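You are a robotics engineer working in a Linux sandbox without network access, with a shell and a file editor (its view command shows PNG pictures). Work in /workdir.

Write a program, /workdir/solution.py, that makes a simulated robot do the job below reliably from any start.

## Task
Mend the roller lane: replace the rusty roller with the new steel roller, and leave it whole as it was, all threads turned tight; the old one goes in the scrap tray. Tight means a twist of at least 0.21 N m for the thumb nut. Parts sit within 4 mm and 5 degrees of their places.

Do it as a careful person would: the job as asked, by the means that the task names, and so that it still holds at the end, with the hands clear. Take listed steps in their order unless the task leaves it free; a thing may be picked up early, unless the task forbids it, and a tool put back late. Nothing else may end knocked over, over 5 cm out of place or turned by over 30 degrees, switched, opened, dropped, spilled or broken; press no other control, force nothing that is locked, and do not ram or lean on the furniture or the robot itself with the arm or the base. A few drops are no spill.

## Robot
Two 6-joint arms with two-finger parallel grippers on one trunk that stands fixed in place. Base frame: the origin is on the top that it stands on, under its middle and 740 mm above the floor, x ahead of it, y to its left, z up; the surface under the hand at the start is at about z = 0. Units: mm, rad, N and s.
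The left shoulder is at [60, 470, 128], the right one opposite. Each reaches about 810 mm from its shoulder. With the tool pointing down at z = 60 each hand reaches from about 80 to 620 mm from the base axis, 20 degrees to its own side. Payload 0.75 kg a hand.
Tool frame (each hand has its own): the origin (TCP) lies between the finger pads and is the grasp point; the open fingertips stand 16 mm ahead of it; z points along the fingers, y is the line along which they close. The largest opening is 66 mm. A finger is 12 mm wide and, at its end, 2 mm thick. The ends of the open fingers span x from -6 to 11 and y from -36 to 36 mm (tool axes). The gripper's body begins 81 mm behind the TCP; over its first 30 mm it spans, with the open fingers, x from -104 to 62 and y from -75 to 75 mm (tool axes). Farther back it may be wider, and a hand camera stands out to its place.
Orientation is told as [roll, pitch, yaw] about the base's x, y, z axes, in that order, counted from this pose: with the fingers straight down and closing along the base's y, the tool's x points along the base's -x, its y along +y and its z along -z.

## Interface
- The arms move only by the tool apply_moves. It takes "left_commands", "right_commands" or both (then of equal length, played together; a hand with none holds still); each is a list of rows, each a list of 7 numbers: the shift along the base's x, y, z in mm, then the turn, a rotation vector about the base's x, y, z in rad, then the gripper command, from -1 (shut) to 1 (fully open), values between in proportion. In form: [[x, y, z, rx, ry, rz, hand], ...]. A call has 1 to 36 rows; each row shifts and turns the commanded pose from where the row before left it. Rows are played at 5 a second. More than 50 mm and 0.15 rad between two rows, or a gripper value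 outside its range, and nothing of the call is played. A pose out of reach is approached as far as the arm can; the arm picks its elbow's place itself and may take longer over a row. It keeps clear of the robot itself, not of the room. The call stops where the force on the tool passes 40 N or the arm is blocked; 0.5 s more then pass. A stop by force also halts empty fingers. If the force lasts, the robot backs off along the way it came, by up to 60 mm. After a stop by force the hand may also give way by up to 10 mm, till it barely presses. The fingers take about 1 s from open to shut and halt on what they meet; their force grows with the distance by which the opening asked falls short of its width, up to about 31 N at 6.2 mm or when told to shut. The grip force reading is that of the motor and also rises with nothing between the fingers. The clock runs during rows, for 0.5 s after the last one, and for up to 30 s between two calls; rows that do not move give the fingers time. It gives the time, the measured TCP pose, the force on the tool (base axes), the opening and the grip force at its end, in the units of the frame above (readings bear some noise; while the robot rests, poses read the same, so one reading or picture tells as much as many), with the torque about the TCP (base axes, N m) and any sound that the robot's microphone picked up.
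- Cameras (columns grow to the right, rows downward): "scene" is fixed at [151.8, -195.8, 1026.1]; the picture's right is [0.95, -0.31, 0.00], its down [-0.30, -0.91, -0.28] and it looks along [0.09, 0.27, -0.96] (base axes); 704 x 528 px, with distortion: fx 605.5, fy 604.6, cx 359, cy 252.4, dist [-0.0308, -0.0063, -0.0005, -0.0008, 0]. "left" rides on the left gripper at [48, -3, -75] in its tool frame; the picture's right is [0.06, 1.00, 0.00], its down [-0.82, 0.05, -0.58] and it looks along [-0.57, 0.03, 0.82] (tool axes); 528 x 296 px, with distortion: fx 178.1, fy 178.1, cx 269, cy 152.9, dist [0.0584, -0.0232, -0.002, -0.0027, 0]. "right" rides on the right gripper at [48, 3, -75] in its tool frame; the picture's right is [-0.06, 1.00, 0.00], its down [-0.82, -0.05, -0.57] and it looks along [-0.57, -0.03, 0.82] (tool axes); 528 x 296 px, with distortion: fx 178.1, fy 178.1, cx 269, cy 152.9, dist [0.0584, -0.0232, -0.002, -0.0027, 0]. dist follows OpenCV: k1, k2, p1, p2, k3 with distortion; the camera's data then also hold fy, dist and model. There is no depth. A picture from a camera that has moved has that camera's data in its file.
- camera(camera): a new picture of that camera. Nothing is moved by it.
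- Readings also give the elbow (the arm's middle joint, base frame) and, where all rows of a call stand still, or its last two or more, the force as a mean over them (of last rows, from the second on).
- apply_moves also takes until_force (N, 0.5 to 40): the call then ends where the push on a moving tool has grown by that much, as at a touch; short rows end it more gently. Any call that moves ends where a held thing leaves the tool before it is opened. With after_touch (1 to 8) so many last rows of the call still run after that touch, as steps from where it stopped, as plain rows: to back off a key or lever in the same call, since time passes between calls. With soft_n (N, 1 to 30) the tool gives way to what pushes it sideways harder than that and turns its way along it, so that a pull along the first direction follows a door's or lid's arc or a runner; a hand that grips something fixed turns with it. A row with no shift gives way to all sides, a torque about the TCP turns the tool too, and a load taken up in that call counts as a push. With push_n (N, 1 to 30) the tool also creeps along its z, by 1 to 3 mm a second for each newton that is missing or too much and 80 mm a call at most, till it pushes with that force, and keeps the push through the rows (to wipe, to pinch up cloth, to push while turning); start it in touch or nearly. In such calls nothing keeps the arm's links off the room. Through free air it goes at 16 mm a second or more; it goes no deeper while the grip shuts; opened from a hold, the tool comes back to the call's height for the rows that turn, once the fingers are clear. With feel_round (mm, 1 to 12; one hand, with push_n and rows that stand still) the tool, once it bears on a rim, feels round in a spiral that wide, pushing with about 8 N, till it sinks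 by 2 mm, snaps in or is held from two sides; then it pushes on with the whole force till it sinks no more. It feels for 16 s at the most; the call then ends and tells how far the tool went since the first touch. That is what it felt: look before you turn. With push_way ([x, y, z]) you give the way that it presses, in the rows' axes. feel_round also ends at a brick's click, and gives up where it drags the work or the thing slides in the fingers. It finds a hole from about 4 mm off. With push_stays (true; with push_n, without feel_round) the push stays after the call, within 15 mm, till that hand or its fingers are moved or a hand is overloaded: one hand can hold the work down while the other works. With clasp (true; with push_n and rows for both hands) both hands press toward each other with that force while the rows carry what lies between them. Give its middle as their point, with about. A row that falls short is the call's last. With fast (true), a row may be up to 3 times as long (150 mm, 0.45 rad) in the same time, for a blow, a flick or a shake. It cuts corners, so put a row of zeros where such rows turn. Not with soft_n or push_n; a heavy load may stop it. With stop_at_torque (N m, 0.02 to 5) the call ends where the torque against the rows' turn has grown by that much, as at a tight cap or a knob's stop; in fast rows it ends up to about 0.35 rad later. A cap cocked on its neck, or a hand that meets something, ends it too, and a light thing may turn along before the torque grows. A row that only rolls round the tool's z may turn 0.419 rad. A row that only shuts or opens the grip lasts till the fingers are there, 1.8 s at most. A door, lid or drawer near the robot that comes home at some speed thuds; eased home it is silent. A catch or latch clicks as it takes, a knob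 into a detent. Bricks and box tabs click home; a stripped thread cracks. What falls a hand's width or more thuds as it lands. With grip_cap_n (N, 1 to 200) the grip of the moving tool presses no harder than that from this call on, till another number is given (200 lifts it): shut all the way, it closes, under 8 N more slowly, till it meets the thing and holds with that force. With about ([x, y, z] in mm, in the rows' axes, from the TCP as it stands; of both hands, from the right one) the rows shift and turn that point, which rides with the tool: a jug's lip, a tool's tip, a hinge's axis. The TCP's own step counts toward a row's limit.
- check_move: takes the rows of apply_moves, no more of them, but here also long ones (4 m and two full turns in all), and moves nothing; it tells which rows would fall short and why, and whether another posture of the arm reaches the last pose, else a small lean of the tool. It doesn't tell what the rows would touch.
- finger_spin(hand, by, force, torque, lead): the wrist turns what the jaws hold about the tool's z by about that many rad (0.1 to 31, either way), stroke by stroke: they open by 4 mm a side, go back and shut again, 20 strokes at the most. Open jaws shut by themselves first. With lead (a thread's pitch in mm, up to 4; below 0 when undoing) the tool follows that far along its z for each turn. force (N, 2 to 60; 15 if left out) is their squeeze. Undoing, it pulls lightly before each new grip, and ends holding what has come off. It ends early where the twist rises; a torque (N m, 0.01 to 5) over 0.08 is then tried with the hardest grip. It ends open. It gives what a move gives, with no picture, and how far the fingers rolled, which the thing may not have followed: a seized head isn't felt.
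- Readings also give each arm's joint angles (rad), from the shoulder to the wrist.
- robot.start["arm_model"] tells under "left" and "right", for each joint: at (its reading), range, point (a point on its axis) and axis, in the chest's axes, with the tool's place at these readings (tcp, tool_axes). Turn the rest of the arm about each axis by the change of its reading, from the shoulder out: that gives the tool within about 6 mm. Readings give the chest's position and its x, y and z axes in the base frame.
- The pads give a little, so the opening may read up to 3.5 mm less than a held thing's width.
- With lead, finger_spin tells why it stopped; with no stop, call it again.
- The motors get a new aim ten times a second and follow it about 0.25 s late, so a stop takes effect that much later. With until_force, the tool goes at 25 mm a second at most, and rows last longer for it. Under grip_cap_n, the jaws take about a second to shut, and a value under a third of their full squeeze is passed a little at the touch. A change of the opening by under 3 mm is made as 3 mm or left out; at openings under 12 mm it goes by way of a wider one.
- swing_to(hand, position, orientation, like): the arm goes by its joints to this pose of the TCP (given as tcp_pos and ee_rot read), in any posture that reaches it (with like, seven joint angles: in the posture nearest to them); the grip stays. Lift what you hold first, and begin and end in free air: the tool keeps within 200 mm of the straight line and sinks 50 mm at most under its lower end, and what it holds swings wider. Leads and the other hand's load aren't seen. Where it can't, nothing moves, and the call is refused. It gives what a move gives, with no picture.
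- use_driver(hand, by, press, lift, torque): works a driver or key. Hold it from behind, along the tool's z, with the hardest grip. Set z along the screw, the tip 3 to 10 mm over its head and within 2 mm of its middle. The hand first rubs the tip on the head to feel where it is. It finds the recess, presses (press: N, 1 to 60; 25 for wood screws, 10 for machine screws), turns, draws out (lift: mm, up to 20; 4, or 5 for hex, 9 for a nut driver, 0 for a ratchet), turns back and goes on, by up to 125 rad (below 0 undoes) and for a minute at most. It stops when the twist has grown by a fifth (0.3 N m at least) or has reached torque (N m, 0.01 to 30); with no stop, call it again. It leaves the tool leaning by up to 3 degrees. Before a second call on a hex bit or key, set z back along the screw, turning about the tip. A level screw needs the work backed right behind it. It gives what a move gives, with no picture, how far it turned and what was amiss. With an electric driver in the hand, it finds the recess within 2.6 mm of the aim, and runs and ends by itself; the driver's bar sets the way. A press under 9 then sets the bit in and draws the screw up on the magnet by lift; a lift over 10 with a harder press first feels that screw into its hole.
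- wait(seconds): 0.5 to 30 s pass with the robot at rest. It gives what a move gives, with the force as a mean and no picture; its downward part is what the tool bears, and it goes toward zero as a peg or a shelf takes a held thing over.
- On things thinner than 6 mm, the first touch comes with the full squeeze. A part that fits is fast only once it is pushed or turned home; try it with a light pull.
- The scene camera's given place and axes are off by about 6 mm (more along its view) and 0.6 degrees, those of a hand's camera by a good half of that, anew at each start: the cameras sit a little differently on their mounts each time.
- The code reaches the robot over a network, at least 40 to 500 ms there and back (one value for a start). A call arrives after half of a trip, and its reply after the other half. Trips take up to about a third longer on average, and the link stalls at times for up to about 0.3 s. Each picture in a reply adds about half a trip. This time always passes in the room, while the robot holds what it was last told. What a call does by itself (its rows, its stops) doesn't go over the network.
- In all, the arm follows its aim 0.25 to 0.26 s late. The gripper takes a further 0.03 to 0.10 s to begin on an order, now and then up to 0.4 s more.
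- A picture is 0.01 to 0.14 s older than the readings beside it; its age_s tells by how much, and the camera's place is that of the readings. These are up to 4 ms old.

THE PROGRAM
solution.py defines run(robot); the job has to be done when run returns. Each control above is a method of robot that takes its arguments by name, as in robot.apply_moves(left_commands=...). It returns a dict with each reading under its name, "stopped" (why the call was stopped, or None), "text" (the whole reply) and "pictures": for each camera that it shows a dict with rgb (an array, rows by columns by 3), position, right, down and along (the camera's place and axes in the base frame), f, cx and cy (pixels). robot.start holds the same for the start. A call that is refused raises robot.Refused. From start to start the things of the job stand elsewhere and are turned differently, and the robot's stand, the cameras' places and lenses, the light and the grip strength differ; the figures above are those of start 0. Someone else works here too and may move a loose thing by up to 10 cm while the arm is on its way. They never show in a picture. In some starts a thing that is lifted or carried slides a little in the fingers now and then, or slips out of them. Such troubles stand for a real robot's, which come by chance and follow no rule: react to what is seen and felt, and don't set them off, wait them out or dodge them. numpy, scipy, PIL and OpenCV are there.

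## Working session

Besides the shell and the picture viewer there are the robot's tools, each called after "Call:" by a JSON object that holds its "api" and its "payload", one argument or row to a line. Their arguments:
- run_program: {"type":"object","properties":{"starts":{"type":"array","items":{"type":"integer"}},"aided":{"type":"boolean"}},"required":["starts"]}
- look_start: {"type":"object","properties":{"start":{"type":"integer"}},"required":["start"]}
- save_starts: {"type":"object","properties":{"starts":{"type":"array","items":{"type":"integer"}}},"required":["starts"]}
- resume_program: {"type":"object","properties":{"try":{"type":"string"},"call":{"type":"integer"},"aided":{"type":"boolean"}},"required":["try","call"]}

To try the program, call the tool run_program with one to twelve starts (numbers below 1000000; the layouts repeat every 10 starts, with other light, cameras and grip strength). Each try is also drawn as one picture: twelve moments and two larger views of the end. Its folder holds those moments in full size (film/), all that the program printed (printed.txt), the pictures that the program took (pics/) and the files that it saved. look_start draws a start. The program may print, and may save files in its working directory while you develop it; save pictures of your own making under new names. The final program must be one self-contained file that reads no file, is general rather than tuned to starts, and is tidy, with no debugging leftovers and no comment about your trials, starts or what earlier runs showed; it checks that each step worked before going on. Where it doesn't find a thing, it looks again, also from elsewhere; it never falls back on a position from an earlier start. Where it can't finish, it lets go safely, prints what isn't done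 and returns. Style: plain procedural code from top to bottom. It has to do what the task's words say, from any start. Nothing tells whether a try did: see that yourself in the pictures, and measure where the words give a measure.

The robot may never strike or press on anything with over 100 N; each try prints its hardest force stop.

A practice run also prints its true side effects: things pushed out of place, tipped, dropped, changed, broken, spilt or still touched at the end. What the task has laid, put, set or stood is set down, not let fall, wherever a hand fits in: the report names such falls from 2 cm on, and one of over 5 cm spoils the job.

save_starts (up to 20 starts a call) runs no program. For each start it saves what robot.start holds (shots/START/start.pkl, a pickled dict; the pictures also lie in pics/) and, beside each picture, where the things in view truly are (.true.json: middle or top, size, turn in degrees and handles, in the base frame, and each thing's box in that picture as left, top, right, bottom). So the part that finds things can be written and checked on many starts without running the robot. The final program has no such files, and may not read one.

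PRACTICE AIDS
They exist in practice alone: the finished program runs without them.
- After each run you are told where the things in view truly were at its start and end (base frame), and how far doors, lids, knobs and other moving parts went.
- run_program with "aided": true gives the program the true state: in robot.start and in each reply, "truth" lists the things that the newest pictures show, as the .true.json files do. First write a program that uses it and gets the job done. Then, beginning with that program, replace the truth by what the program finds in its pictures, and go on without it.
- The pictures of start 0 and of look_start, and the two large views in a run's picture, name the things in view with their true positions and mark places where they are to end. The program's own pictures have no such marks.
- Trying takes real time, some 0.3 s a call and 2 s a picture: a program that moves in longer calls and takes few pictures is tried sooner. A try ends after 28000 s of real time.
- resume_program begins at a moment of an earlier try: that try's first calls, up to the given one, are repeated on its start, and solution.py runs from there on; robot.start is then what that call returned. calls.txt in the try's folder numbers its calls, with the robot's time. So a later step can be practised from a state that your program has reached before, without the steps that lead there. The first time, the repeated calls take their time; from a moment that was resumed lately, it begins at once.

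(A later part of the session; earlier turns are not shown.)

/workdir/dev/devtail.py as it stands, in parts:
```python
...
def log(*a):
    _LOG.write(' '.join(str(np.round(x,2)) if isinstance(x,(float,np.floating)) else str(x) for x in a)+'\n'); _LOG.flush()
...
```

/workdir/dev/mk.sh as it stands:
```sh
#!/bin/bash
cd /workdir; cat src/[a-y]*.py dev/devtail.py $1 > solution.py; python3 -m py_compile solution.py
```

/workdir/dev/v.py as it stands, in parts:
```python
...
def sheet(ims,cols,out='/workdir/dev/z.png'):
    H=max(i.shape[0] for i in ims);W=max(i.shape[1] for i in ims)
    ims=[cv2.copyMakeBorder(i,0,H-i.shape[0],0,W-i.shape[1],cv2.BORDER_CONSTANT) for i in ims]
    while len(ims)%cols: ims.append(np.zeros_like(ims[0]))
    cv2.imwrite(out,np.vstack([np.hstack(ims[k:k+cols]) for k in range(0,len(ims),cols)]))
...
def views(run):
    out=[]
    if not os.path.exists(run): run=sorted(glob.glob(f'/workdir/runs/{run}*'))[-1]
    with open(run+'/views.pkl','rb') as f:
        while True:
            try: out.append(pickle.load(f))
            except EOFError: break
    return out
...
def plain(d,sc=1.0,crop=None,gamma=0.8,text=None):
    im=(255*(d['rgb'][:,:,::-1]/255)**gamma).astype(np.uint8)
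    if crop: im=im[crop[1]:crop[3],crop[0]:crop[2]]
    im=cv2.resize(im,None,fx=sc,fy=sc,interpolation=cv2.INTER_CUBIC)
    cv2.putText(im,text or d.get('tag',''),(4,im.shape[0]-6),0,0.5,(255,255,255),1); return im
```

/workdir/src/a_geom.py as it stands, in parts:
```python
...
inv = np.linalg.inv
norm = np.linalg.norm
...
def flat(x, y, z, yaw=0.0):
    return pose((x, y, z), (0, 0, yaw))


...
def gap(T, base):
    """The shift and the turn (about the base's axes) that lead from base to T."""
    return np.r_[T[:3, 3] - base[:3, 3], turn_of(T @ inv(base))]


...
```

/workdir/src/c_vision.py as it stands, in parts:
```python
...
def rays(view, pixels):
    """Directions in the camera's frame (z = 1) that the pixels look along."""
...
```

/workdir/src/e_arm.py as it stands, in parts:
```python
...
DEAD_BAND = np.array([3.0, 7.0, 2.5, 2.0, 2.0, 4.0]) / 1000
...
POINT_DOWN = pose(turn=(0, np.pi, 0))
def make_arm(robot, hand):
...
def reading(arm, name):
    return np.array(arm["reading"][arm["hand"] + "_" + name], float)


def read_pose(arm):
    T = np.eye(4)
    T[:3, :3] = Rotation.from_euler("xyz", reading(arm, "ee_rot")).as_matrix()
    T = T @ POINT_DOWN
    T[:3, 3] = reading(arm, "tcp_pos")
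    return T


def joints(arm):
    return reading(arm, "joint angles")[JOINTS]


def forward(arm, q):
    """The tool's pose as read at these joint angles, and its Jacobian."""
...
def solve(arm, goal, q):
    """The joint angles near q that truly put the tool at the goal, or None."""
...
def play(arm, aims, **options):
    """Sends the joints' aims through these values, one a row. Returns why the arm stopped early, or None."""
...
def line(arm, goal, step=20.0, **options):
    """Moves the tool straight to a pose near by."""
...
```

```bash
cd /workdir; cat dev/x2.py; echo ------; cat dev/x3.py | cut -c1-260; echo -----; cat runs/008_start7/log.txt | cut -c1-220 | head -80; cat shots/0/pics/000_scene.true.json | head -c 3500
```

```text
def nut_turn(view,arm,top):
    a=np.linspace(0,2*np.pi,120,endpoint=False); r=np.arange(11,18,0.4)
    P=top[:3,3]+np.stack([np.outer(np.cos(a),r),np.outer(np.sin(a),r),np.zeros((120,len(r)))-3],-1)
    red=sample(view['maps'][RED],project(view,apply(inv(where(arm)@arm['mount']),P))).sum(1)
    return np.angle((red*np.exp(6j*a)).sum())/6
def tr(robot,name):
    return [(t['centre'],t['yaw'],t['tilt']) for t in robot.camera(camera='left')['truth'] if t['name']==name]
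def run(robot):
    arm=make_arm(robot,'left'); W=true_lane_of(robot.start['truth']); B=lane_body(3)
    arm['mount'],sh=fit_mount([(make_view(robot.start['pictures']['left']),66.)],arm['mount'])
    def look(tag):
        v=take_view(arm); b=where(arm); r=locate(arm,v,B,W); i=keep(tag,v,tool=where(arm),mount=arm['mount'],W=W)
        log(i,tag,'corr',dg(where(arm),b),r and (round(float(r['share']),2),r['count'])); return v
    line(arm,W@flat(0,0,250,np.pi/2)@POINT_DOWN,30); look('top')
    N=W@flat(0,SIDE_Y,0)
    G=N@flat(0,0,150,0)@POINT_DOWN
    arm['grip']=grip_for(44); line(arm,G,30); v=look('side')
    corner=nut_turn(v,arm,N@flat(0,0,104)); log('corner',corner/DEG,yaw_of(W)/DEG)
    q6=joints(arm)[5]; yaw=yaw_of(G@POINT_DOWN)
    want=yaw+(-2.45-q6); want+=wrap(corner-want,np.pi/3)
    roll(arm,want-yaw); log(joints(arm))
    z=107.5
    for k in range(16):
        G=flat(*N[:2,3],z,want)@POINT_DOWN
        line(arm,G); m=settle(arm,G); v=look('pre'); m=settle(arm,G)
        log('miss',dg(G,where(arm)),'corner',wrap(nut_turn(v,arm,N@flat(0,0,z-3.5))-want,np.pi/3)/DEG)
        set_grip(arm,0); log('shut',brief(arm),dg(where(arm),G))
        a=where(arm)
        roll(arm,4*np.pi/3); log('rolled',brief(arm),dg(where(arm),a)[:3],tr(robot,'thumb nut'))
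        b=where(arm); aim=arm['aim'].copy()
        line(arm,nudged(b,np.r_[0,0,8,0,0,0])); up=dg(where(arm),b); log('pull',brief(arm),up)
        if up[2]>5: break
        play(arm,[aim]); z=107.5+(k+1)*1.3
        set_grip(arm,42); roll(arm,-4*np.pi/3)
    keep('off',take_view(arm),tool=where(arm),mount=arm['mount'],W=W)
    line(arm,nudged(where(arm),np.r_[0,0,25,0,0,0])); look('up')
    save_arm(arm,'arm.pkl')
------
_STATE='c$|$_c{o*DA2#PogDDz~nd&MfA?>vzGSo3#m6YM&99*2kaR?E~d=HUh2ysk(8m>}NDSI_&l%h~Kbu)DmMFS!^uI$zGJ<s=b?{n85dp~>cwb%3R_xHZ<Z?9OfY`ytHGb5U-%@OmZGQ7DQu>cyKJ$>?J2GY2k1&q+Zpa?y8FD8qo7Z@7A_M@^`)Cev|+MPx7VlqP5tWYmDH;c;=pP9+!%wl+xQ?j_WLJ3@RVNY%n*O9AjD{L!fE0)Ohoy8INW=
def _state():
    import base64,zlib
    return _pk.loads(zlib.decompress(base64.b85decode(_STATE)))
def lane_now(gone):
    solids = frame_solids()
    for k, x in enumerate(SLOTS):
        solids += shifted(roller_solids(RUST if k == 3 else STEEL), (x, 0, AXLE_Z))
    for y in (-SIDE_Y, SIDE_Y):
        if y<0 or gone<3: solids += shifted(bar_solids(12, BLACK), (0, y, 56))
        if y<0 or gone<2: solids += shifted(bar_solids(26, YELLOW), (0, y, 75))
        if y<0: solids.append(rod(2, (0, y, 96), 29, 16, RED))
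    return make_body(solids)
def run(robot):
    arm=_state(); arm['robot']=robot; arm['reading']=robot.wait(seconds=0.5)
    W=flat(234,192,0,-89*DEG); st={'B':lane_now(1),'held':[]}
    def tr(name): return [(t['centre'],t['yaw'],t['tilt']) for t in robot.camera(camera='left')['truth'] if t['name']==name]
    def look(tag):
        v=take_view(arm); b=where(arm); r=locate(arm,v,st['B'],W,st['held']); i=keep(tag,v,tool=where(arm),mount=arm['mount'],W=W)
        log(i,tag,'corr',dg(where(arm),b),r and (round(float(r['share']),2),r['count'])); return v
    def snap(tag): log(keep(tag,take_view(arm),tool=where(arm),mount=arm['mount'],W=W),tag)
    def put(G,z):
        line(arm,nudged(G,np.r_[0,0,z+12-G[2,3],0,0,0]),15); settle(arm,nudged(G,np.r_[0,0,z+12-G[2,3],0,0,0]),1.5)
        for k in range(6):
            line(arm,nudged(G,np.r_[0,0,z+9-3*k-G[2,3],0,0,0])); log('down',z+9-3*k,where(arm)[2,3],brief(arm))
        set_grip(arm,40); line(arm,nudged(where(arm),np.r_[0,0,40,0,0,0])); snap('put'); line(arm,nudged(where(arm),np.r_[0,0,100,0,0,0]))
    roll(arm,-2.3)
    yaw=yaw_of(where(arm)@POINT_DOWN)
    G=flat(330,450,160,yaw)@POINT_DOWN; line(arm,G,30); put(G,18); log(tr('thumb nut'))
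    N=W@flat(0,SIDE_Y,0)
    for gone,(zc,ztcp,h,stuff,name) in enumerate([(75,86,26,YELLOW,'guide rail'),(56,68.5,12,BLACK,'keeper bar')]):
        G=N@flat(3.8,0,150,0)@POINT_DOWN; set_grip(arm,34); line(arm,G,30); look('above')
        G=N@flat(3.8,0,120,0)@POINT_DOWN; line(arm,G); settle(arm,G); look('near')
        G=N@flat(3.8,0,ztcp,0)@POINT_DOWN; line(arm,G,10); settle(arm,G); look('at'); settle(arm,G)
        log(dg(G,where(arm)),brief(arm)); set_grip(arm,0); log('shut',dg(G,where(arm)),brief(arm)); snap('shut')
        st['B']=lane_now(gone+2); st['held']=[(make_body(bar_solids(h,stuff)),inv(where(arm))@N@flat(0,0,zc))]
        a=where(arm)
        for dz in (5,15,25,35,45,55,70):
            line(arm,nudged(a,np.r_[0,0,dz,0,0,0]),5); log('lift',dz,dg(where(arm),a),brief(arm))
            if dz in (25,55): snap('lift'); log(tr(name))
        look('out')
        line(arm,nudged(a,np.r_[-25,0,70,0,0,0])); look('aside')
        line(arm,nudged(a,np.r_[25,0,70,0,0,0])); look('aside')
        G=flat(330,560+60*gone,170,0)@POINT_DOWN; line(arm,flat(330,300,170,-1.3)@POINT_DOWN,30); line(arm,G,30); put(G,ztcp-zc+h/2); st['held']=[]; log(tr(name))
    set_grip(arm,66)
    for G in [N@flat(0,0,140,0),N@flat(-90,0,120,0),N@flat(0,0,135,np.pi/2),N@flat(90,0,120,np.pi/2),N@flat(27,-20,100,np.pi/2),N@flat(0,30,130,np.pi/2),N@flat(110,40,110,np.pi/2)]:
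        line(arm,nudged(where(arm),np.r_[0,0,max(0,150-where(arm)[2,3]),0,0,0])); g=G@POINT_DOWN; line(arm,nudged(g,np.r_[0,0,150-g[2,3],0,0,0]),30); line(arm,g); look('bare')
    keep('scene',make_view(robot.camera(camera='scene')['pictures']['scene']))
    line(arm,nudged(where(arm),np.r_[0,0,80,0,0,0]))
    save_arm(arm,'arm.pkl')
-----
down 27 26.71 t=177.3 F=[1.5, -0.2, 4.4] T=[0.02, 0.11, -0.04] o=29.1 g=31.0 stop=None
down 24 24.52 t=178.4 F=[0.3, -0.6, 9.4] T=[0.01, 0.25, 0.02] o=29.1 g=31.2 stop=None
down 21 24.52 t=179.4 F=[-1.7, -0.6, 18.3] T=[-0.04, 0.52, -0.02] o=29.1 g=31.4 stop=None
down 18 23.56 t=180.4 F=[-7.2, -0.1, 28.1] T=[0.1, 0.61, -0.03] o=29.1 g=31.3 stop=None
down 15 22.38 t=181.3 F=[-8.6, -1.2, 30.1] T=[0.12, 0.61, -0.02] o=29.3 g=31.0 stop=None
down 12 20.0 t=182.3 F=[-9.5, -0.9, 32.1] T=[0.09, 0.63, 0.04] o=29.4 g=30.4 stop=None
0 put
[([148.0, 191.0, 96.0], -88.0, 0), ([328.0, 454.0, 8.0], 5.0, 0)]
1 above corr [ 0.36  0.4   0.8   0.13  0.47 -0.04] (0.69, 323)
2 near corr [-0.07 -1.12 -0.66 -0.21 -0.19 -0.06] (0.73, 302)
3 at corr [-0.43  0.73 -0.41  0.17 -0.07  0.05] (0.75, 269)
[ 0.76  0.49  1.5   0.01 -0.32  0.4 ] t=205.5 F=[0.4, -2.2, -4.7] T=[0.01, 0.1, 0.13] o=34.2 g=0.0 stop=None
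shut [-0.25  0.22  0.75  0.15 -0.13  0.42] t=206.9 F=[2.9, -4.7, -0.1] T=[0.16, 0.16, 0.11] o=17.8 g=30.7 stop=None
4 shut
lift 5 [-0.84  0.91  1.49  0.13  0.12 -0.  ] t=208.6 F=[1.1, -1.4, -3.1] T=[-0.12, -0.04, 0.02] o=17.8 g=30.8 stop=None
lift 15 [-0.63  1.54 10.21  0.43  0.46  0.13] t=210.0 F=[0.4, -1.2, -7.6] T=[-0.08, -0.07, 0.08] o=17.8 g=31.2 stop=None
lift 25 [-0.79  0.64 20.7   0.26  0.31  0.02] t=211.4 F=[0.8, -0.8, -7.3] T=[-0.09, -0.07, -0.06] o=17.8 g=31.4 stop=None
5 lift
[([148.0, 191.0, 75.0], -88.0, 0), ([318.0, 197.0, 96.0], -88.0, 0)]
lift 35 [-0.52  0.37 30.52  0.35  0.38  0.13] t=213.7 F=[0.4, -0.1, -6.4] T=[-0.12, -0.05, -0.04] o=17.8 g=31.3 stop=None
lift 45 [-0.83  0.73 40.02  0.39  0.42 -0.16] t=215.2 F=[1.7, -0.9, -7.0] T=[-0.13, -0.07, 0.03] o=17.8 g=31.1 stop=None
lift 55 [-0.79  0.15 50.3   0.49  0.66 -0.13] t=216.8 F=[0.1, -1.2, -6.9] T=[-0.05, -0.15, 0.05] o=17.8 g=30.7 stop=None
6 lift
[([148.0, 191.0, 75.0], -88.0, 0), ([318.0, 196.0, 126.0], -89.0, 1)]
lift 70 [ 0.33 -0.45 66.44  0.6   0.61 -0.11] t=219.3 F=[0.8, 0.1, -6.4] T=[-0.14, -0.02, -0.04] o=17.8 g=31.0 stop=None
7 out corr [-0.46  0.09  0.11 -0.09 -0.04  0.  ] (0.76, 250)
8 aside corr [ 0.37 -0.19 -0.09  0.05 -0.13  0.04] (0.77, 301)
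9 aside corr [ 0.05 -0.96  0.13 -0.03  0.09  0.02] (0.71, 250)
down 33.0 33.62 t=235.2 F=[-2.4, -1.3, 0.5] T=[0.06, 0.0, -0.04] o=17.8 g=30.9 stop=None
down 30.0 31.1 t=236.3 F=[-1.3, -0.9, 1.7] T=[-0.01, 0.12, 0.03] o=17.8 g=31.3 stop=None
down 27.0 29.72 t=237.2 F=[2.0, 0.7, 3.2] T=[-0.1, 0.1, 0.01] o=17.8 g=30.9 stop=None
down 24.0 25.64 t=238.2 F=[1.2, 0.3, 2.3] T=[-0.09, 0.11, 0.01] o=17.8 g=31.1 stop=None
down 21.0 23.24 t=239.2 F=[2.4, -0.3, 4.3] T=[-0.07, 0.46, 0.05] o=17.8 g=31.0 stop=None
down 18.0 21.59 t=240.2 F=[1.4, -1.6, 8.5] T=[-0.12, 0.48, 0.06] o=17.8 g=30.9 stop=None
10 put
[([148.0, 191.0, 75.0], -88.0, 0), ([323.0, 567.0, 13.0], 1.0, 0)]
11 above corr [-0.02 -0.05  0.46 -0.12 -0.05 -0.14] (0.72, 321)
12 near corr [-0.19  0.26 -0.53  0.11  0.02 -0.08] (0.74, 289)
13 at corr [ 0.36  0.24  0.17 -0.04 -0.02  0.17] (0.65, 239)
[-0.84  0.45 -0.15  0.09 -0.03  0.05] t=265.3 F=[0.0, 1.2, -4.4] T=[-0.07, -0.01, -0.01] o=33.8 g=0.0 stop=None
shut [-1.12  1.35 -1.16  0.23  0.24 -0.01] t=267.3 F=[2.5, -1.3, -0.4] T=[0.05, 0.13, -0.09] o=17.8 g=30.9 stop=None
14 shut
lift 5 [-0.47  0.53  2.6   0.3   0.27  0.06] t=268.9 F=[0.1, 0.5, -7.2] T=[-0.11, -0.04, -0.08] o=17.8 g=31.5 stop=None
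lift 15 [-0.77  0.34 12.7   0.11  0.23 -0.29] t=270.4 F=[-1.1, 0.0, -7.2] T=[-0.13, -0.04, 0.05] o=17.8 g=31.2 stop=None
lift 25 [-0.18  0.24 22.31  0.46  0.26 -0.04] t=271.7 F=[0.4, -0.4, -8.5] T=[-0.15, -0.08, -0.02] o=17.8 g=30.6 stop=None
15 lift
[([148.0, 191.0, 56.0], -88.0, 0), ([319.0, 196.0, 79.0], -88.0, 0)]
lift 35 [-0.39 -0.06 32.99  0.22  0.18  0.01] t=274.0 F=[0.7, -0.6, -7.7] T=[-0.06, -0.1, 0.01] o=17.8 g=30.6 stop=None
lift 45 [-0.21 -0.24 41.85  0.35  0.3   0.02] t=275.4 F=[-0.4, 0.9, -6.2] T=[-0.08, -0.1, 0.03] o=17.8 g=30.9 stop=None
lift 55 [ 0.68 -1.2  53.9   0.23  0.18  0.02] t=277.0 F=[0.3, -0.5, -7.3] T=[-0.03, -0.13, -0.03] o=17.8 g=30.9 stop=None
16 lift
[([148.0, 191.0, 56.0], -88.0, 0), ([320.0, 194.0, 110.0], -88.0, 0)]
lift 70 [ 0.94 -2.05 66.82  0.08  0.34 -0.14] t=279.4 F=[-0.3, -1.8, -7.8] T=[-0.05, -0.11, 0.09] o=17.8 g=31.3 stop=None
17 out corr [-0.54 -0.09  0.17  0.    0.03 -0.05] (0.78, 238)
18 aside corr [-0.45  0.22 -0.58  0.02 -0.09 -0.03] (0.74, 249)
19 aside corr [ 1.09 -0.35  0.45 -0.08  0.15 -0.13] (0.79, 246)
down 27.5 27.18 t=293.6 F=[1.4, 1.7, 2.2] T=[-0.1, 0.08, 0.0] o=17.8 g=31.2 stop=None
down 24.5 24.63 t=294.6 F=[0.3, 1.2, 2.3] T=[-0.1, 0.09, 0.0] o=17.8 g=31.1 stop=None
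down 21.5 21.42 t=295.6 F=[2.0, 0.9, 1.6] T=[-0.11, 0.07, 0.03] o=17.8 g=30.8 stop=None
down 18.5 18.89 t=296.6 F=[1.2, 0.4, 3.9] T=[-0.12, 0.31, 0.04] o=17.8 g=31.1 stop=None
down 15.5 17.69 t=297.6 F=[-0.1, -0.6, 10.0] T=[-0.2, 0.44, 0.07] o=17.8 g=30.9 stop=None
down 12.5 17.47 t=298.6 F=[-2.3, -0.4, 19.9] T=[-0.44, 0.39, -0.08] o=17.8 g=31.0 stop=None
20 put
[([148.0, 191.0, 56.0], -88.0, 0), ([316.0, 625.0, 6.0], 1.0, 0)]
21 bare corr [ 0.34 -0.03 -0.32 -0.   -0.1   0.17] (0.75, 381)
22 bare corr [-1.07 -0.06 -0.21  0.06  0.14 -0.01] (0.65, 331)
23 bare corr [ 0.22 -0.21 -0.11 -0.15 -0.09  0.  ] (0.59, 296)
24 bare corr [-0.13 -0.05 -0.32  0.1   0.04  0.03] (0.62, 243)
25 bare corr [ 0.84 -0.57  0.29 -0.19 -0.14 -0.05] (0.64, 387)
26 bare corr [-0.85  0.79 -0.35  0.15  0.3  -0.06] (0.5, 211)
27 bare corr [ 0.26  0.41 -0.7  -0.06 -0.12  0.13] (0.61, 166)
{"time_s": 0.0, "things": [{"name": "roller lane frame", "centre": [199.0, 149.0, 51.0], "size": [330.0, 221.0, 102.0], "yaw": -91.0, "tilt": 0, "foot_top_z": [0.0, 102.0], "box": [241, 134, 389, 339]}, {"name": "steel roller", "centre": [203.0, 286.0, 45.0], "size": [32.0, 32.0, 184.0], "yaw": -91.0, "tilt": 90, "foot_top_z": [29.0, 61.0], "box": [255, 138, 341, 177]}, {"name": "steel roller", "centre": [201.0, 231.0, 45.0], "size": [32.0, 32.0, 184.0], "yaw": -91.0, "tilt": 90, "foot_top_z": [29.0, 61.0], "box": [262, 166, 349, 205]}, {"name": "steel roller", "centre": [200.0, 176.0, 45.0], "size": [32.0, 32.0, 184.0], "yaw": -91.0, "tilt": 90, "foot_top_z": [29.0, 61.0], "box": [270, 193, 359, 233]}, {"name": "steel roller", "centre": [355.0, -76.0, 30.0], "size": [32.0, 32.0, 184.0], "yaw": -90.0, "tilt": 90, "foot_top_z": [13.0, 47.0], "box": [428, 303, 502, 342]}, {"name": "steel roller", "centre": [197.0, 66.0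, 45.0], "size": [32.0, 32.0, 184.0], "yaw": -91.0, "tilt": 90, "foot_top_z": [29.0, 61.0], "box": [286, 252, 374, 294]}, {"name": "steel roller", "centre": [196.0, 11.0, 45.0], "size": [32.0, 32.0, 184.0], "yaw": -91.0, "tilt": 90, "foot_top_z": [29.0, 61.0], "box": [295, 285, 375, 325]}, {"name": "keeper bar", "centre": [114.0, 151.0, 56.0], "size": [330.0, 18.0, 12.0], "yaw": -91.0, "tilt": 0, "foot_top_z": [50.0, 62.0], "box": [251, 152, 300, 335]}, {"name": "guide rail", "centre": [114.0, 151.0, 75.0], "size": [330.0, 18.0, 26.0], "yaw": -91.0, "tilt": 0, "foot_top_z": [62.0, 88.0], "box": [238, 144, 299, 335]}, {"name": "keeper bar", "centre": [285.0, 146.0, 56.0], "size": [330.0, 18.0, 12.0], "yaw": -91.0, "tilt": 0, "foot_top_z": [50.0, 62.0], "box": [336, 131, 375, 254]}, {"name": "guide rail", "centre": [285.0, 146.0, 75.0], "size": [330.0, 18.0, 26.0], "yaw": -91.0, "tilt": 0, "foot_top_z": [62.0, 88.0], "box": [335, 119, 387, 254]}, {"name": "thumb nut", "centre": [114.0, 151.0, 96.0], "size": [31.0, 31.0, 16.0], "yaw": -91.0, "tilt": 0, "foot_top_z": [88.0, 104.0], "box": [255, 221, 276, 241]}, {"name": "thumb nut", "centre": [285.0, 146.0, 96.0], "size": [31.0, 31.0, 16.0], "yaw": -91.0, "tilt": 0, "foot_top_z": [88.0, 104.0], "box": [358, 193, 377, 213]}, {"name": "rusty roller", "centre": [199.0, 121.0, 45.0], "size": [32.0, 32.0, 184.0], "yaw": -91.0, "tilt": 90, "foot_top_z": [29.0, 61.0], "box": [278, 222, 368, 264]}, {"name": "scrap tray", "top": [351.0, -203.0, 4.0], "size": [88.0, 218.0], "yaw": -105.0}, {"name": "scrap tray", "centre": [351.0, -203.0, 18.0], "size": [100.0, 230.0, 35.0], "yaw": -105.0, "tilt": 0, "foot_top_z": [0.0, 35.0], "box": [413, 365, 551, 437]}]}
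```

View /workdir/start0/pics/000_scene.png

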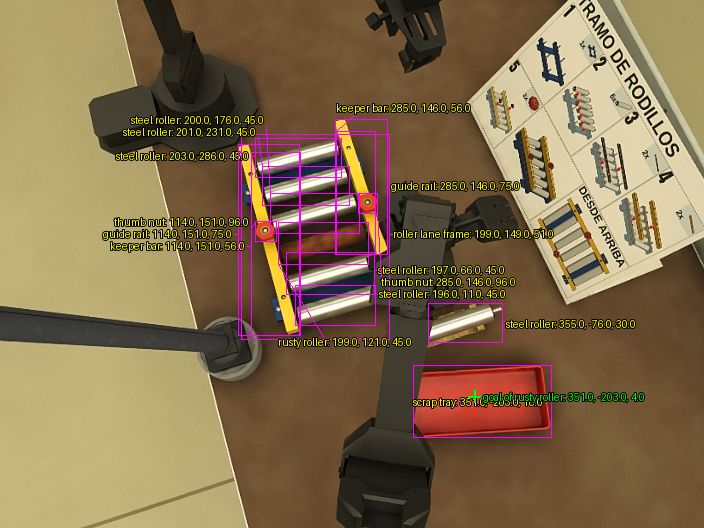

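```bash
cd /workdir; cat > dev/z.py <<'E'
exec(open('dev/v.py').read())
V=views('008')
sheet([plain(V[i],1.5,text=str(i)) for i in (21,22,23,24,26,27)],2)
E
python3 dev/z.py
```

```text
(no output)
```

View /workdir/dev/z.png

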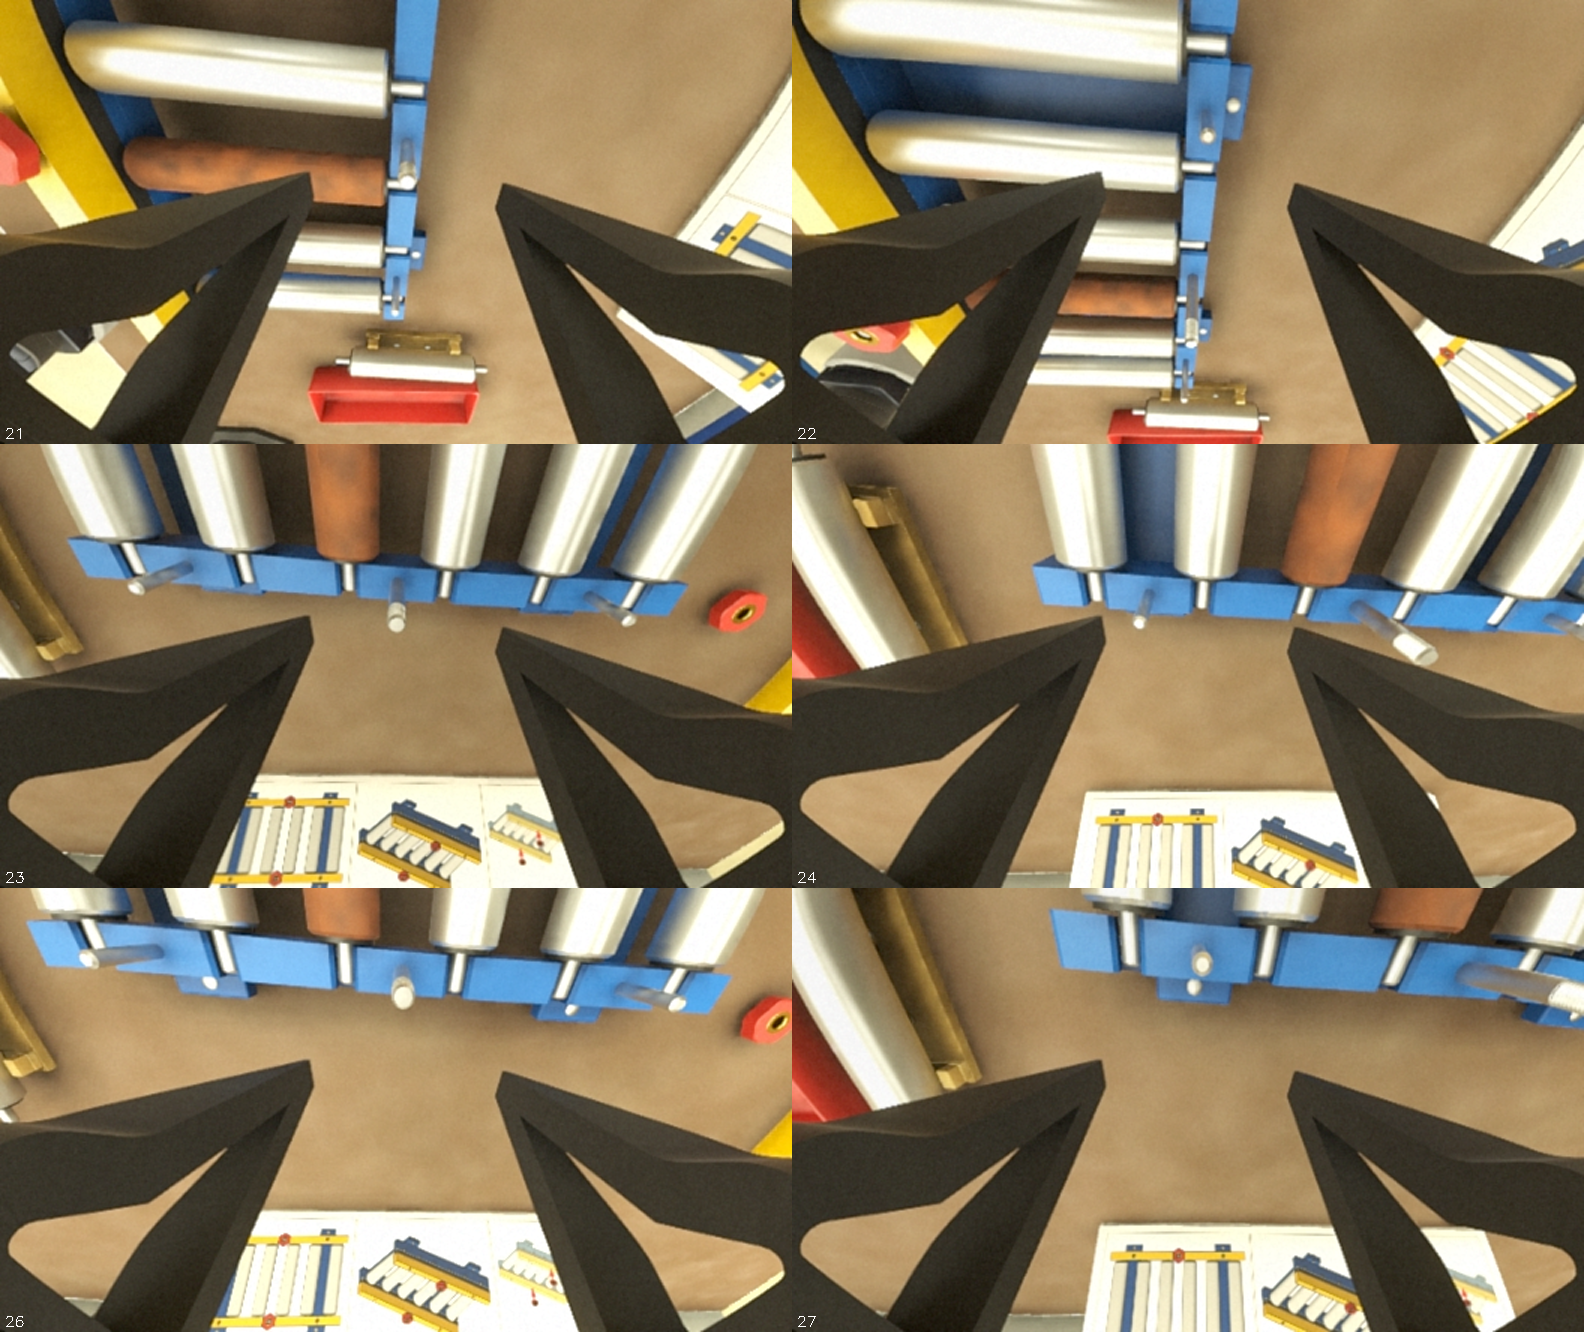

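```bash
cd /workdir; cat > dev/z.py <<'E'
exec(open('dev/v.py').read())
V=views('008')
def tri(obs):
    A=np.zeros((3,3));b=np.zeros(3); L=[]
    for i,(u,v) in obs:
        d=V[i]; C=inv(d['W'])@d['tool']@d['mount']; r=C[:3,:3]@rays(d,np.array([u,v])/1.5-1/6); r/=norm(r)
        P=np.eye(3)-np.outer(r,r); A+=P;b+=P@C[:3,3]; L.append((P,C[:3,3]))
    x=np.linalg.solve(A,b); return x,[round(float(norm(P@(x-c))),1) for P,c in L]
print('pin+',tri([(23,(137,143)),(24,(348,178)),(26,(88,70)),(27,(411,76)),(21,(395,313))]))
print('pin-',tri([(22,(416,135)),(23,(628,176)),(26,(679,115))]))
print('stud',tri([(21,(408,181)),(23,(397,180)),(24,(637,210)),(26,(403,107)),(22,(400,342))]))
print('screw+',tri([(26,(209,94)),(27,(402,99)),(21,(417,254))]))
print('screw-',tri([(26,(571,121)),(22,(441,105))]))
E
python3 dev/z.py
```

```text
pin+ (array([110.16,  85.42,  84.42]), [0.5, 0.1, 0.2, 0.3, 0.6])
pin- (array([-109.87,   85.59,   83.45]), [0.2, 0.4, 0.5])
stud (array([  0.29,  85.6 , 100.97]), [0.4, 0.3, 1.2, 0.2, 0.6])
screw+ (array([110.98, 103.08,  17.86]), [0.6, 0.3, 0.7])
screw- (array([-109.22,  102.5 ,   17.73]), [0.0, 0.0])
```

```bash
cd /workdir; cat > dev/z.py <<'E'
exec(open('dev/v.py').read())
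V=views('008')
sheet([plain(V[i],3,crop=(205,20,335,296),text=str(i),gamma=0.6) for i in (2,7,9,10,12,17,19,20)],4)
E
python3 dev/z.py
```

```text
(no output)
```

View /workdir/dev/z.png

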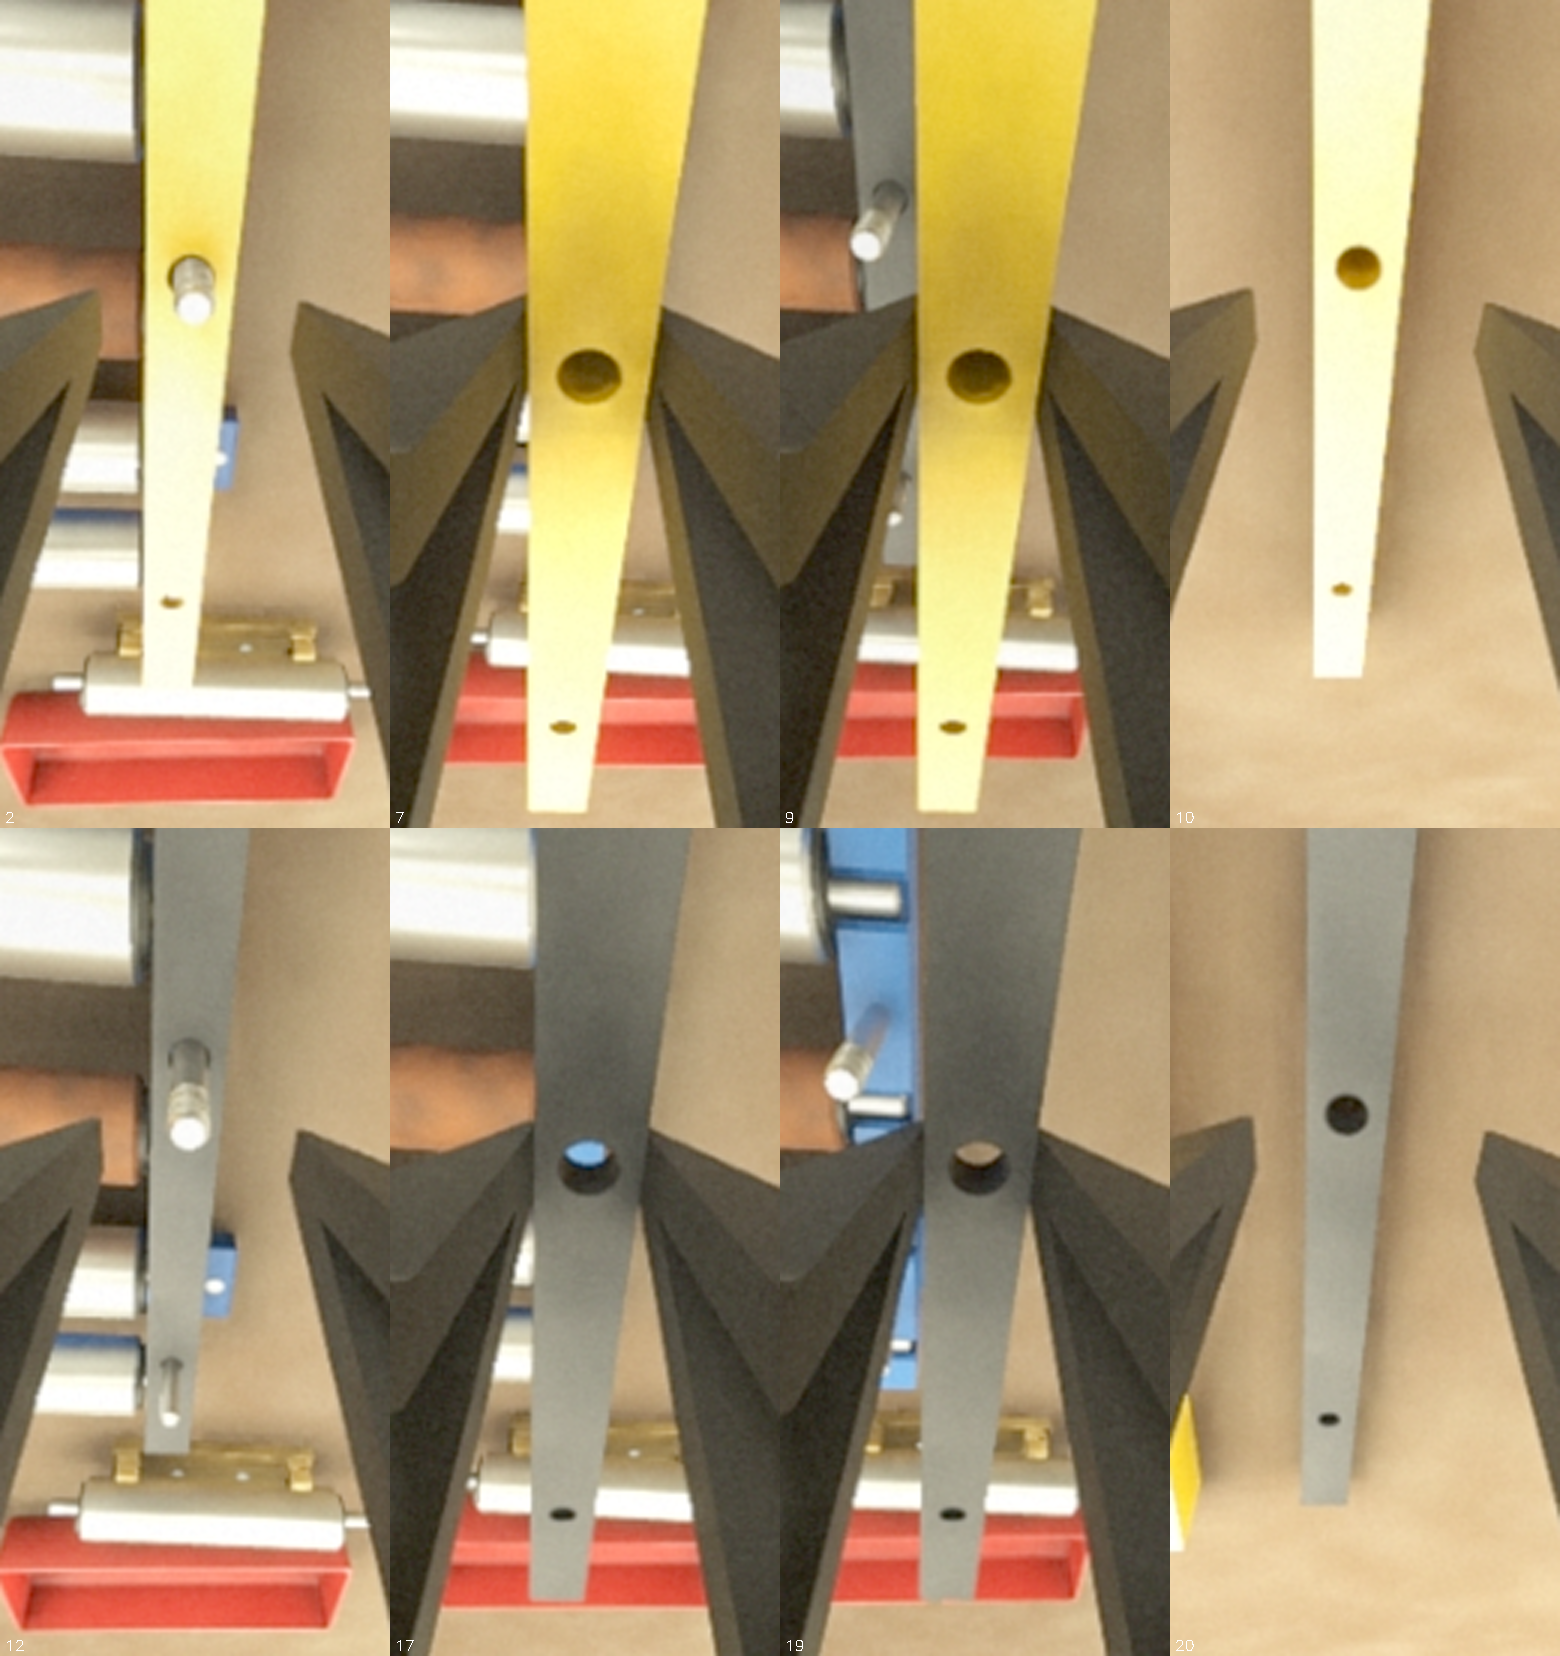

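```bash
cd /workdir; cat > dev/x4.py <<'E'
def run(robot):
    arm=make_arm(robot,'left'); rng=np.random.default_rng(1); out=[]
    def rec(tag):
        out.append((tag,arm['aim'].copy(),joints(arm),read_pose(arm),reading(arm,'force'),reading(arm,'ft_torque'),arm['reading']['t']))
    for G in (flat(330,330,190,-1.5),flat(480,620,120,0.3)):
        line(arm,G@POINT_DOWN,30); rec('go'); base=arm['aim'].copy()
        for k in range(14):
            play(arm,[base+np.array([1,1,1,1,1,1])*0.002*(k+1)]); rec('up')
        for k in range(20):
            play(arm,[base+np.array([1,1,1,1,1,1])*0.002*(13-k)]); rec('down')
        arm['reading']=robot.wait(seconds=3); rec('wait')
        for k in range(30):
            play(arm,[base+rng.normal(size=6)*0.01]); rec('rand')
        for k in range(12):
            c=base+rng.normal(size=6)*0.008
            play(arm,[c+DEAD_BAND*a*(-1)**i for i,a in enumerate((2,1.7,1.4,1.2,1,0.8,0.5,0))]); rec('dither')
    _pk.dump((out,{k:v for k,v in arm.items() if k not in('robot','reading')}),open('log.pkl','wb'))
E
dev/mk.sh dev/x4.py
```

```text
(no output)
```

Call:
{"api": "run_program", "payload": {
  "starts": [7,2]
}}

```text
start 7: the program ran to its end; ended at 201 s after 156 calls; force stops 0; side effects: none; picture: runs/009_start7/film.png
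truly, at the start (base frame, mm): roller lane frame middle [234.0, 192.0, 51.0], turned -89.0 degrees; steel roller middle [232.0, 330.0, 45.0], turned -89.0 degrees; steel roller middle [233.0, 275.0, 45.0], turned -89.0 degrees; steel roller middle [234.0, 220.0, 45.0], turned -89.0 degrees; steel roller middle [355.0, -76.0, 30.0], turned -90.0 degrees; steel roller middle [236.0, 110.0, 45.0], turned -89.0 degrees; steel roller middle [237.0, 55.0, 45.0], turned -89.0 degrees; keeper bar middle [149.0, 191.0, 56.0], turned -89.0 degrees; guide rail middle [149.0, 191.0, 75.0], turned -89.0 degrees; keeper bar middle [320.0, 194.0, 56.0], turned -89.0 degrees; guide rail middle [320.0, 194.0, 75.0], turned -89.0 degrees; thumb nut middle [149.0, 191.0, 96.0], turned -89.0 degrees; thumb nut middle [320.0, 194.0, 96.0], turned -89.0 degrees; rusty roller middle [235.0, 165.0, 45.0], turned -89.0 degrees; scrap tray top [342.0, -186.0, 4.0], turned -85.0 degrees; roller lane leaflet middle [665.0, 225.0, 133.0], turned -87.0 degrees
truly, at the end (base frame, mm): roller lane frame middle [234.0, 192.0, 51.0], turned -89.0 degrees; steel roller middle [232.0, 330.0, 45.0], turned -89.0 degrees; steel roller middle [233.0, 275.0, 45.0], turned -89.0 degrees; steel roller middle [234.0, 220.0, 45.0], turned -89.0 degrees; steel roller middle [355.0, -76.0, 30.0], turned -90.0 degrees; steel roller middle [236.0, 110.0, 45.0], turned -89.0 degrees; steel roller middle [237.0, 55.0, 45.0], turned -89.0 degrees; keeper bar middle [149.0, 191.0, 56.0], turned -89.0 degrees; guide rail middle [149.0, 191.0, 75.0], turned -89.0 degrees; keeper bar middle [320.0, 194.0, 56.0], turned -89.0 degrees; guide rail middle [320.0, 194.0, 75.0], turned -89.0 degrees; thumb nut middle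 [149.0, 191.0, 96.0], turned -89.0 degrees; thumb nut middle [320.0, 194.0, 96.0], turned -89.0 degrees; rusty roller middle [235.0, 165.0, 45.0], turned -89.0 degrees; scrap tray top [342.0, -186.0, 4.0], turned -85.0 degrees; scrap tray middle [342.0, -186.0, 18.0], turned -85.0 degrees

start 2: the program ran to its end; ended at 168 s after 156 calls; force stops 0; side effects: none; picture: runs/009_start2/film.png
truly, at the start (base frame, mm): roller lane frame middle [335.0, 227.0, 51.0], turned -95.0 degrees; steel roller middle [347.0, 364.0, 45.0], turned -95.0 degrees; steel roller middle [342.0, 309.0, 45.0], turned -95.0 degrees; steel roller middle [338.0, 254.0, 45.0], turned -95.0 degrees; steel roller middle [355.0, -76.0, 30.0], turned -90.0 degrees; steel roller middle [328.0, 145.0, 45.0], turned -95.0 degrees; steel roller middle [323.0, 90.0, 45.0], turned -95.0 degrees; keeper bar middle [250.0, 234.0, 56.0], turned -95.0 degrees; guide rail middle [250.0, 234.0, 75.0], turned -95.0 degrees; keeper bar middle [420.0, 220.0, 56.0], turned -95.0 degrees; guide rail middle [420.0, 220.0, 75.0], turned -95.0 degrees; thumb nut middle [250.0, 234.0, 96.0], turned -95.0 degrees; thumb nut middle [420.0, 220.0, 96.0], turned -95.0 degrees; rusty roller middle [333.0, 200.0, 45.0], turned -95.0 degrees; scrap tray top [467.0, -214.0, 4.0], turned -96.0 degrees; roller lane leaflet middle [608.0, 169.0, 133.0], turned -87.0 degrees
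truly, at the end (base frame, mm): roller lane frame middle [335.0, 227.0, 51.0], turned -95.0 degrees; steel roller middle [347.0, 364.0, 45.0], turned -95.0 degrees; steel roller middle [342.0, 309.0, 45.0], turned -95.0 degrees; steel roller middle [338.0, 254.0, 45.0], turned -95.0 degrees; steel roller middle [355.0, -76.0, 30.0], turned -90.0 degrees; steel roller middle [328.0, 145.0, 45.0], turned -95.0 degrees; steel roller middle [323.0, 90.0, 45.0], turned -95.0 degrees; keeper bar middle [250.0, 234.0, 56.0], turned -95.0 degrees; guide rail middle [250.0, 234.0, 75.0], turned -95.0 degrees; keeper bar middle [420.0, 220.0, 56.0], turned -95.0 degrees; guide rail middle [420.0, 220.0, 75.0], turned -95.0 degrees; thumb nut middle [250.0, 234.0, 96.0], turned -95.0 degrees; thumb nut middle [420.0, 220.0, 96.0], turned -95.0 degrees; rusty roller middle [333.0, 200.0, 45.0], turned -95.0 degrees; scrap tray top [467.0, -214.0, 4.0], turned -96.0 degrees; scrap tray middle [467.0, -214.0, 18.0], turned -96.0 degrees
```

```bash
cd /workdir; cat > dev/z.py <<'E'
exec(open('dev/v.py').read())
import matplotlib; matplotlib.use('Agg'); import matplotlib.pyplot as plt
fig,ax=plt.subplots(6,2,figsize=(16,13))
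for c,s in enumerate((7,2)):
    out,arm=pickle.load(open(f'runs/009_start{s}/log.pkl','rb'))
    A=np.array([o[1] for o in out]);Q=[];E=[]
    for o in out:
        T,J=forward(arm,o[2]); g=gap(o[3],T); E.append(g*[1,1,1,1e3,1e3,1e3])
        Wt=np.array([1/0.03]*3+[1/0.0003]*3)
        dq=np.linalg.lstsq(np.vstack([J*Wt[:,None],np.eye(6)/0.0003]),np.r_[g*Wt,np.zeros(6)],rcond=None)[0]
        Q.append(o[2]+dq)
    Q=np.array(Q);E=np.array(E); print(E[:77].mean(0),E[77:].mean(0),E[:77].std(0))
    mv=np.sign(np.diff(Q,axis=0,prepend=Q[:1]))*(np.abs(np.diff(Q,axis=0,prepend=Q[:1]))>0.0008)
    for j in range(6):
        ax[j,c].scatter(range(len(A)),(A-Q)[:,j]*1000,c=mv[:,j],cmap='brg',s=14); ax[j,c].grid()
plt.tight_layout(); plt.savefig('dev/z.png',dpi=80)
E
python3 dev/z.py
```

```text
Traceback (most recent call last):
  File "/workdir/dev/z.py", line 2, in <module>
    import matplotlib; matplotlib.use('Agg'); import matplotlib.pyplot as plt
    ^^^^^^^^^^^^^^^^^
ModuleNotFoundError: No module named 'matplotlib'
```

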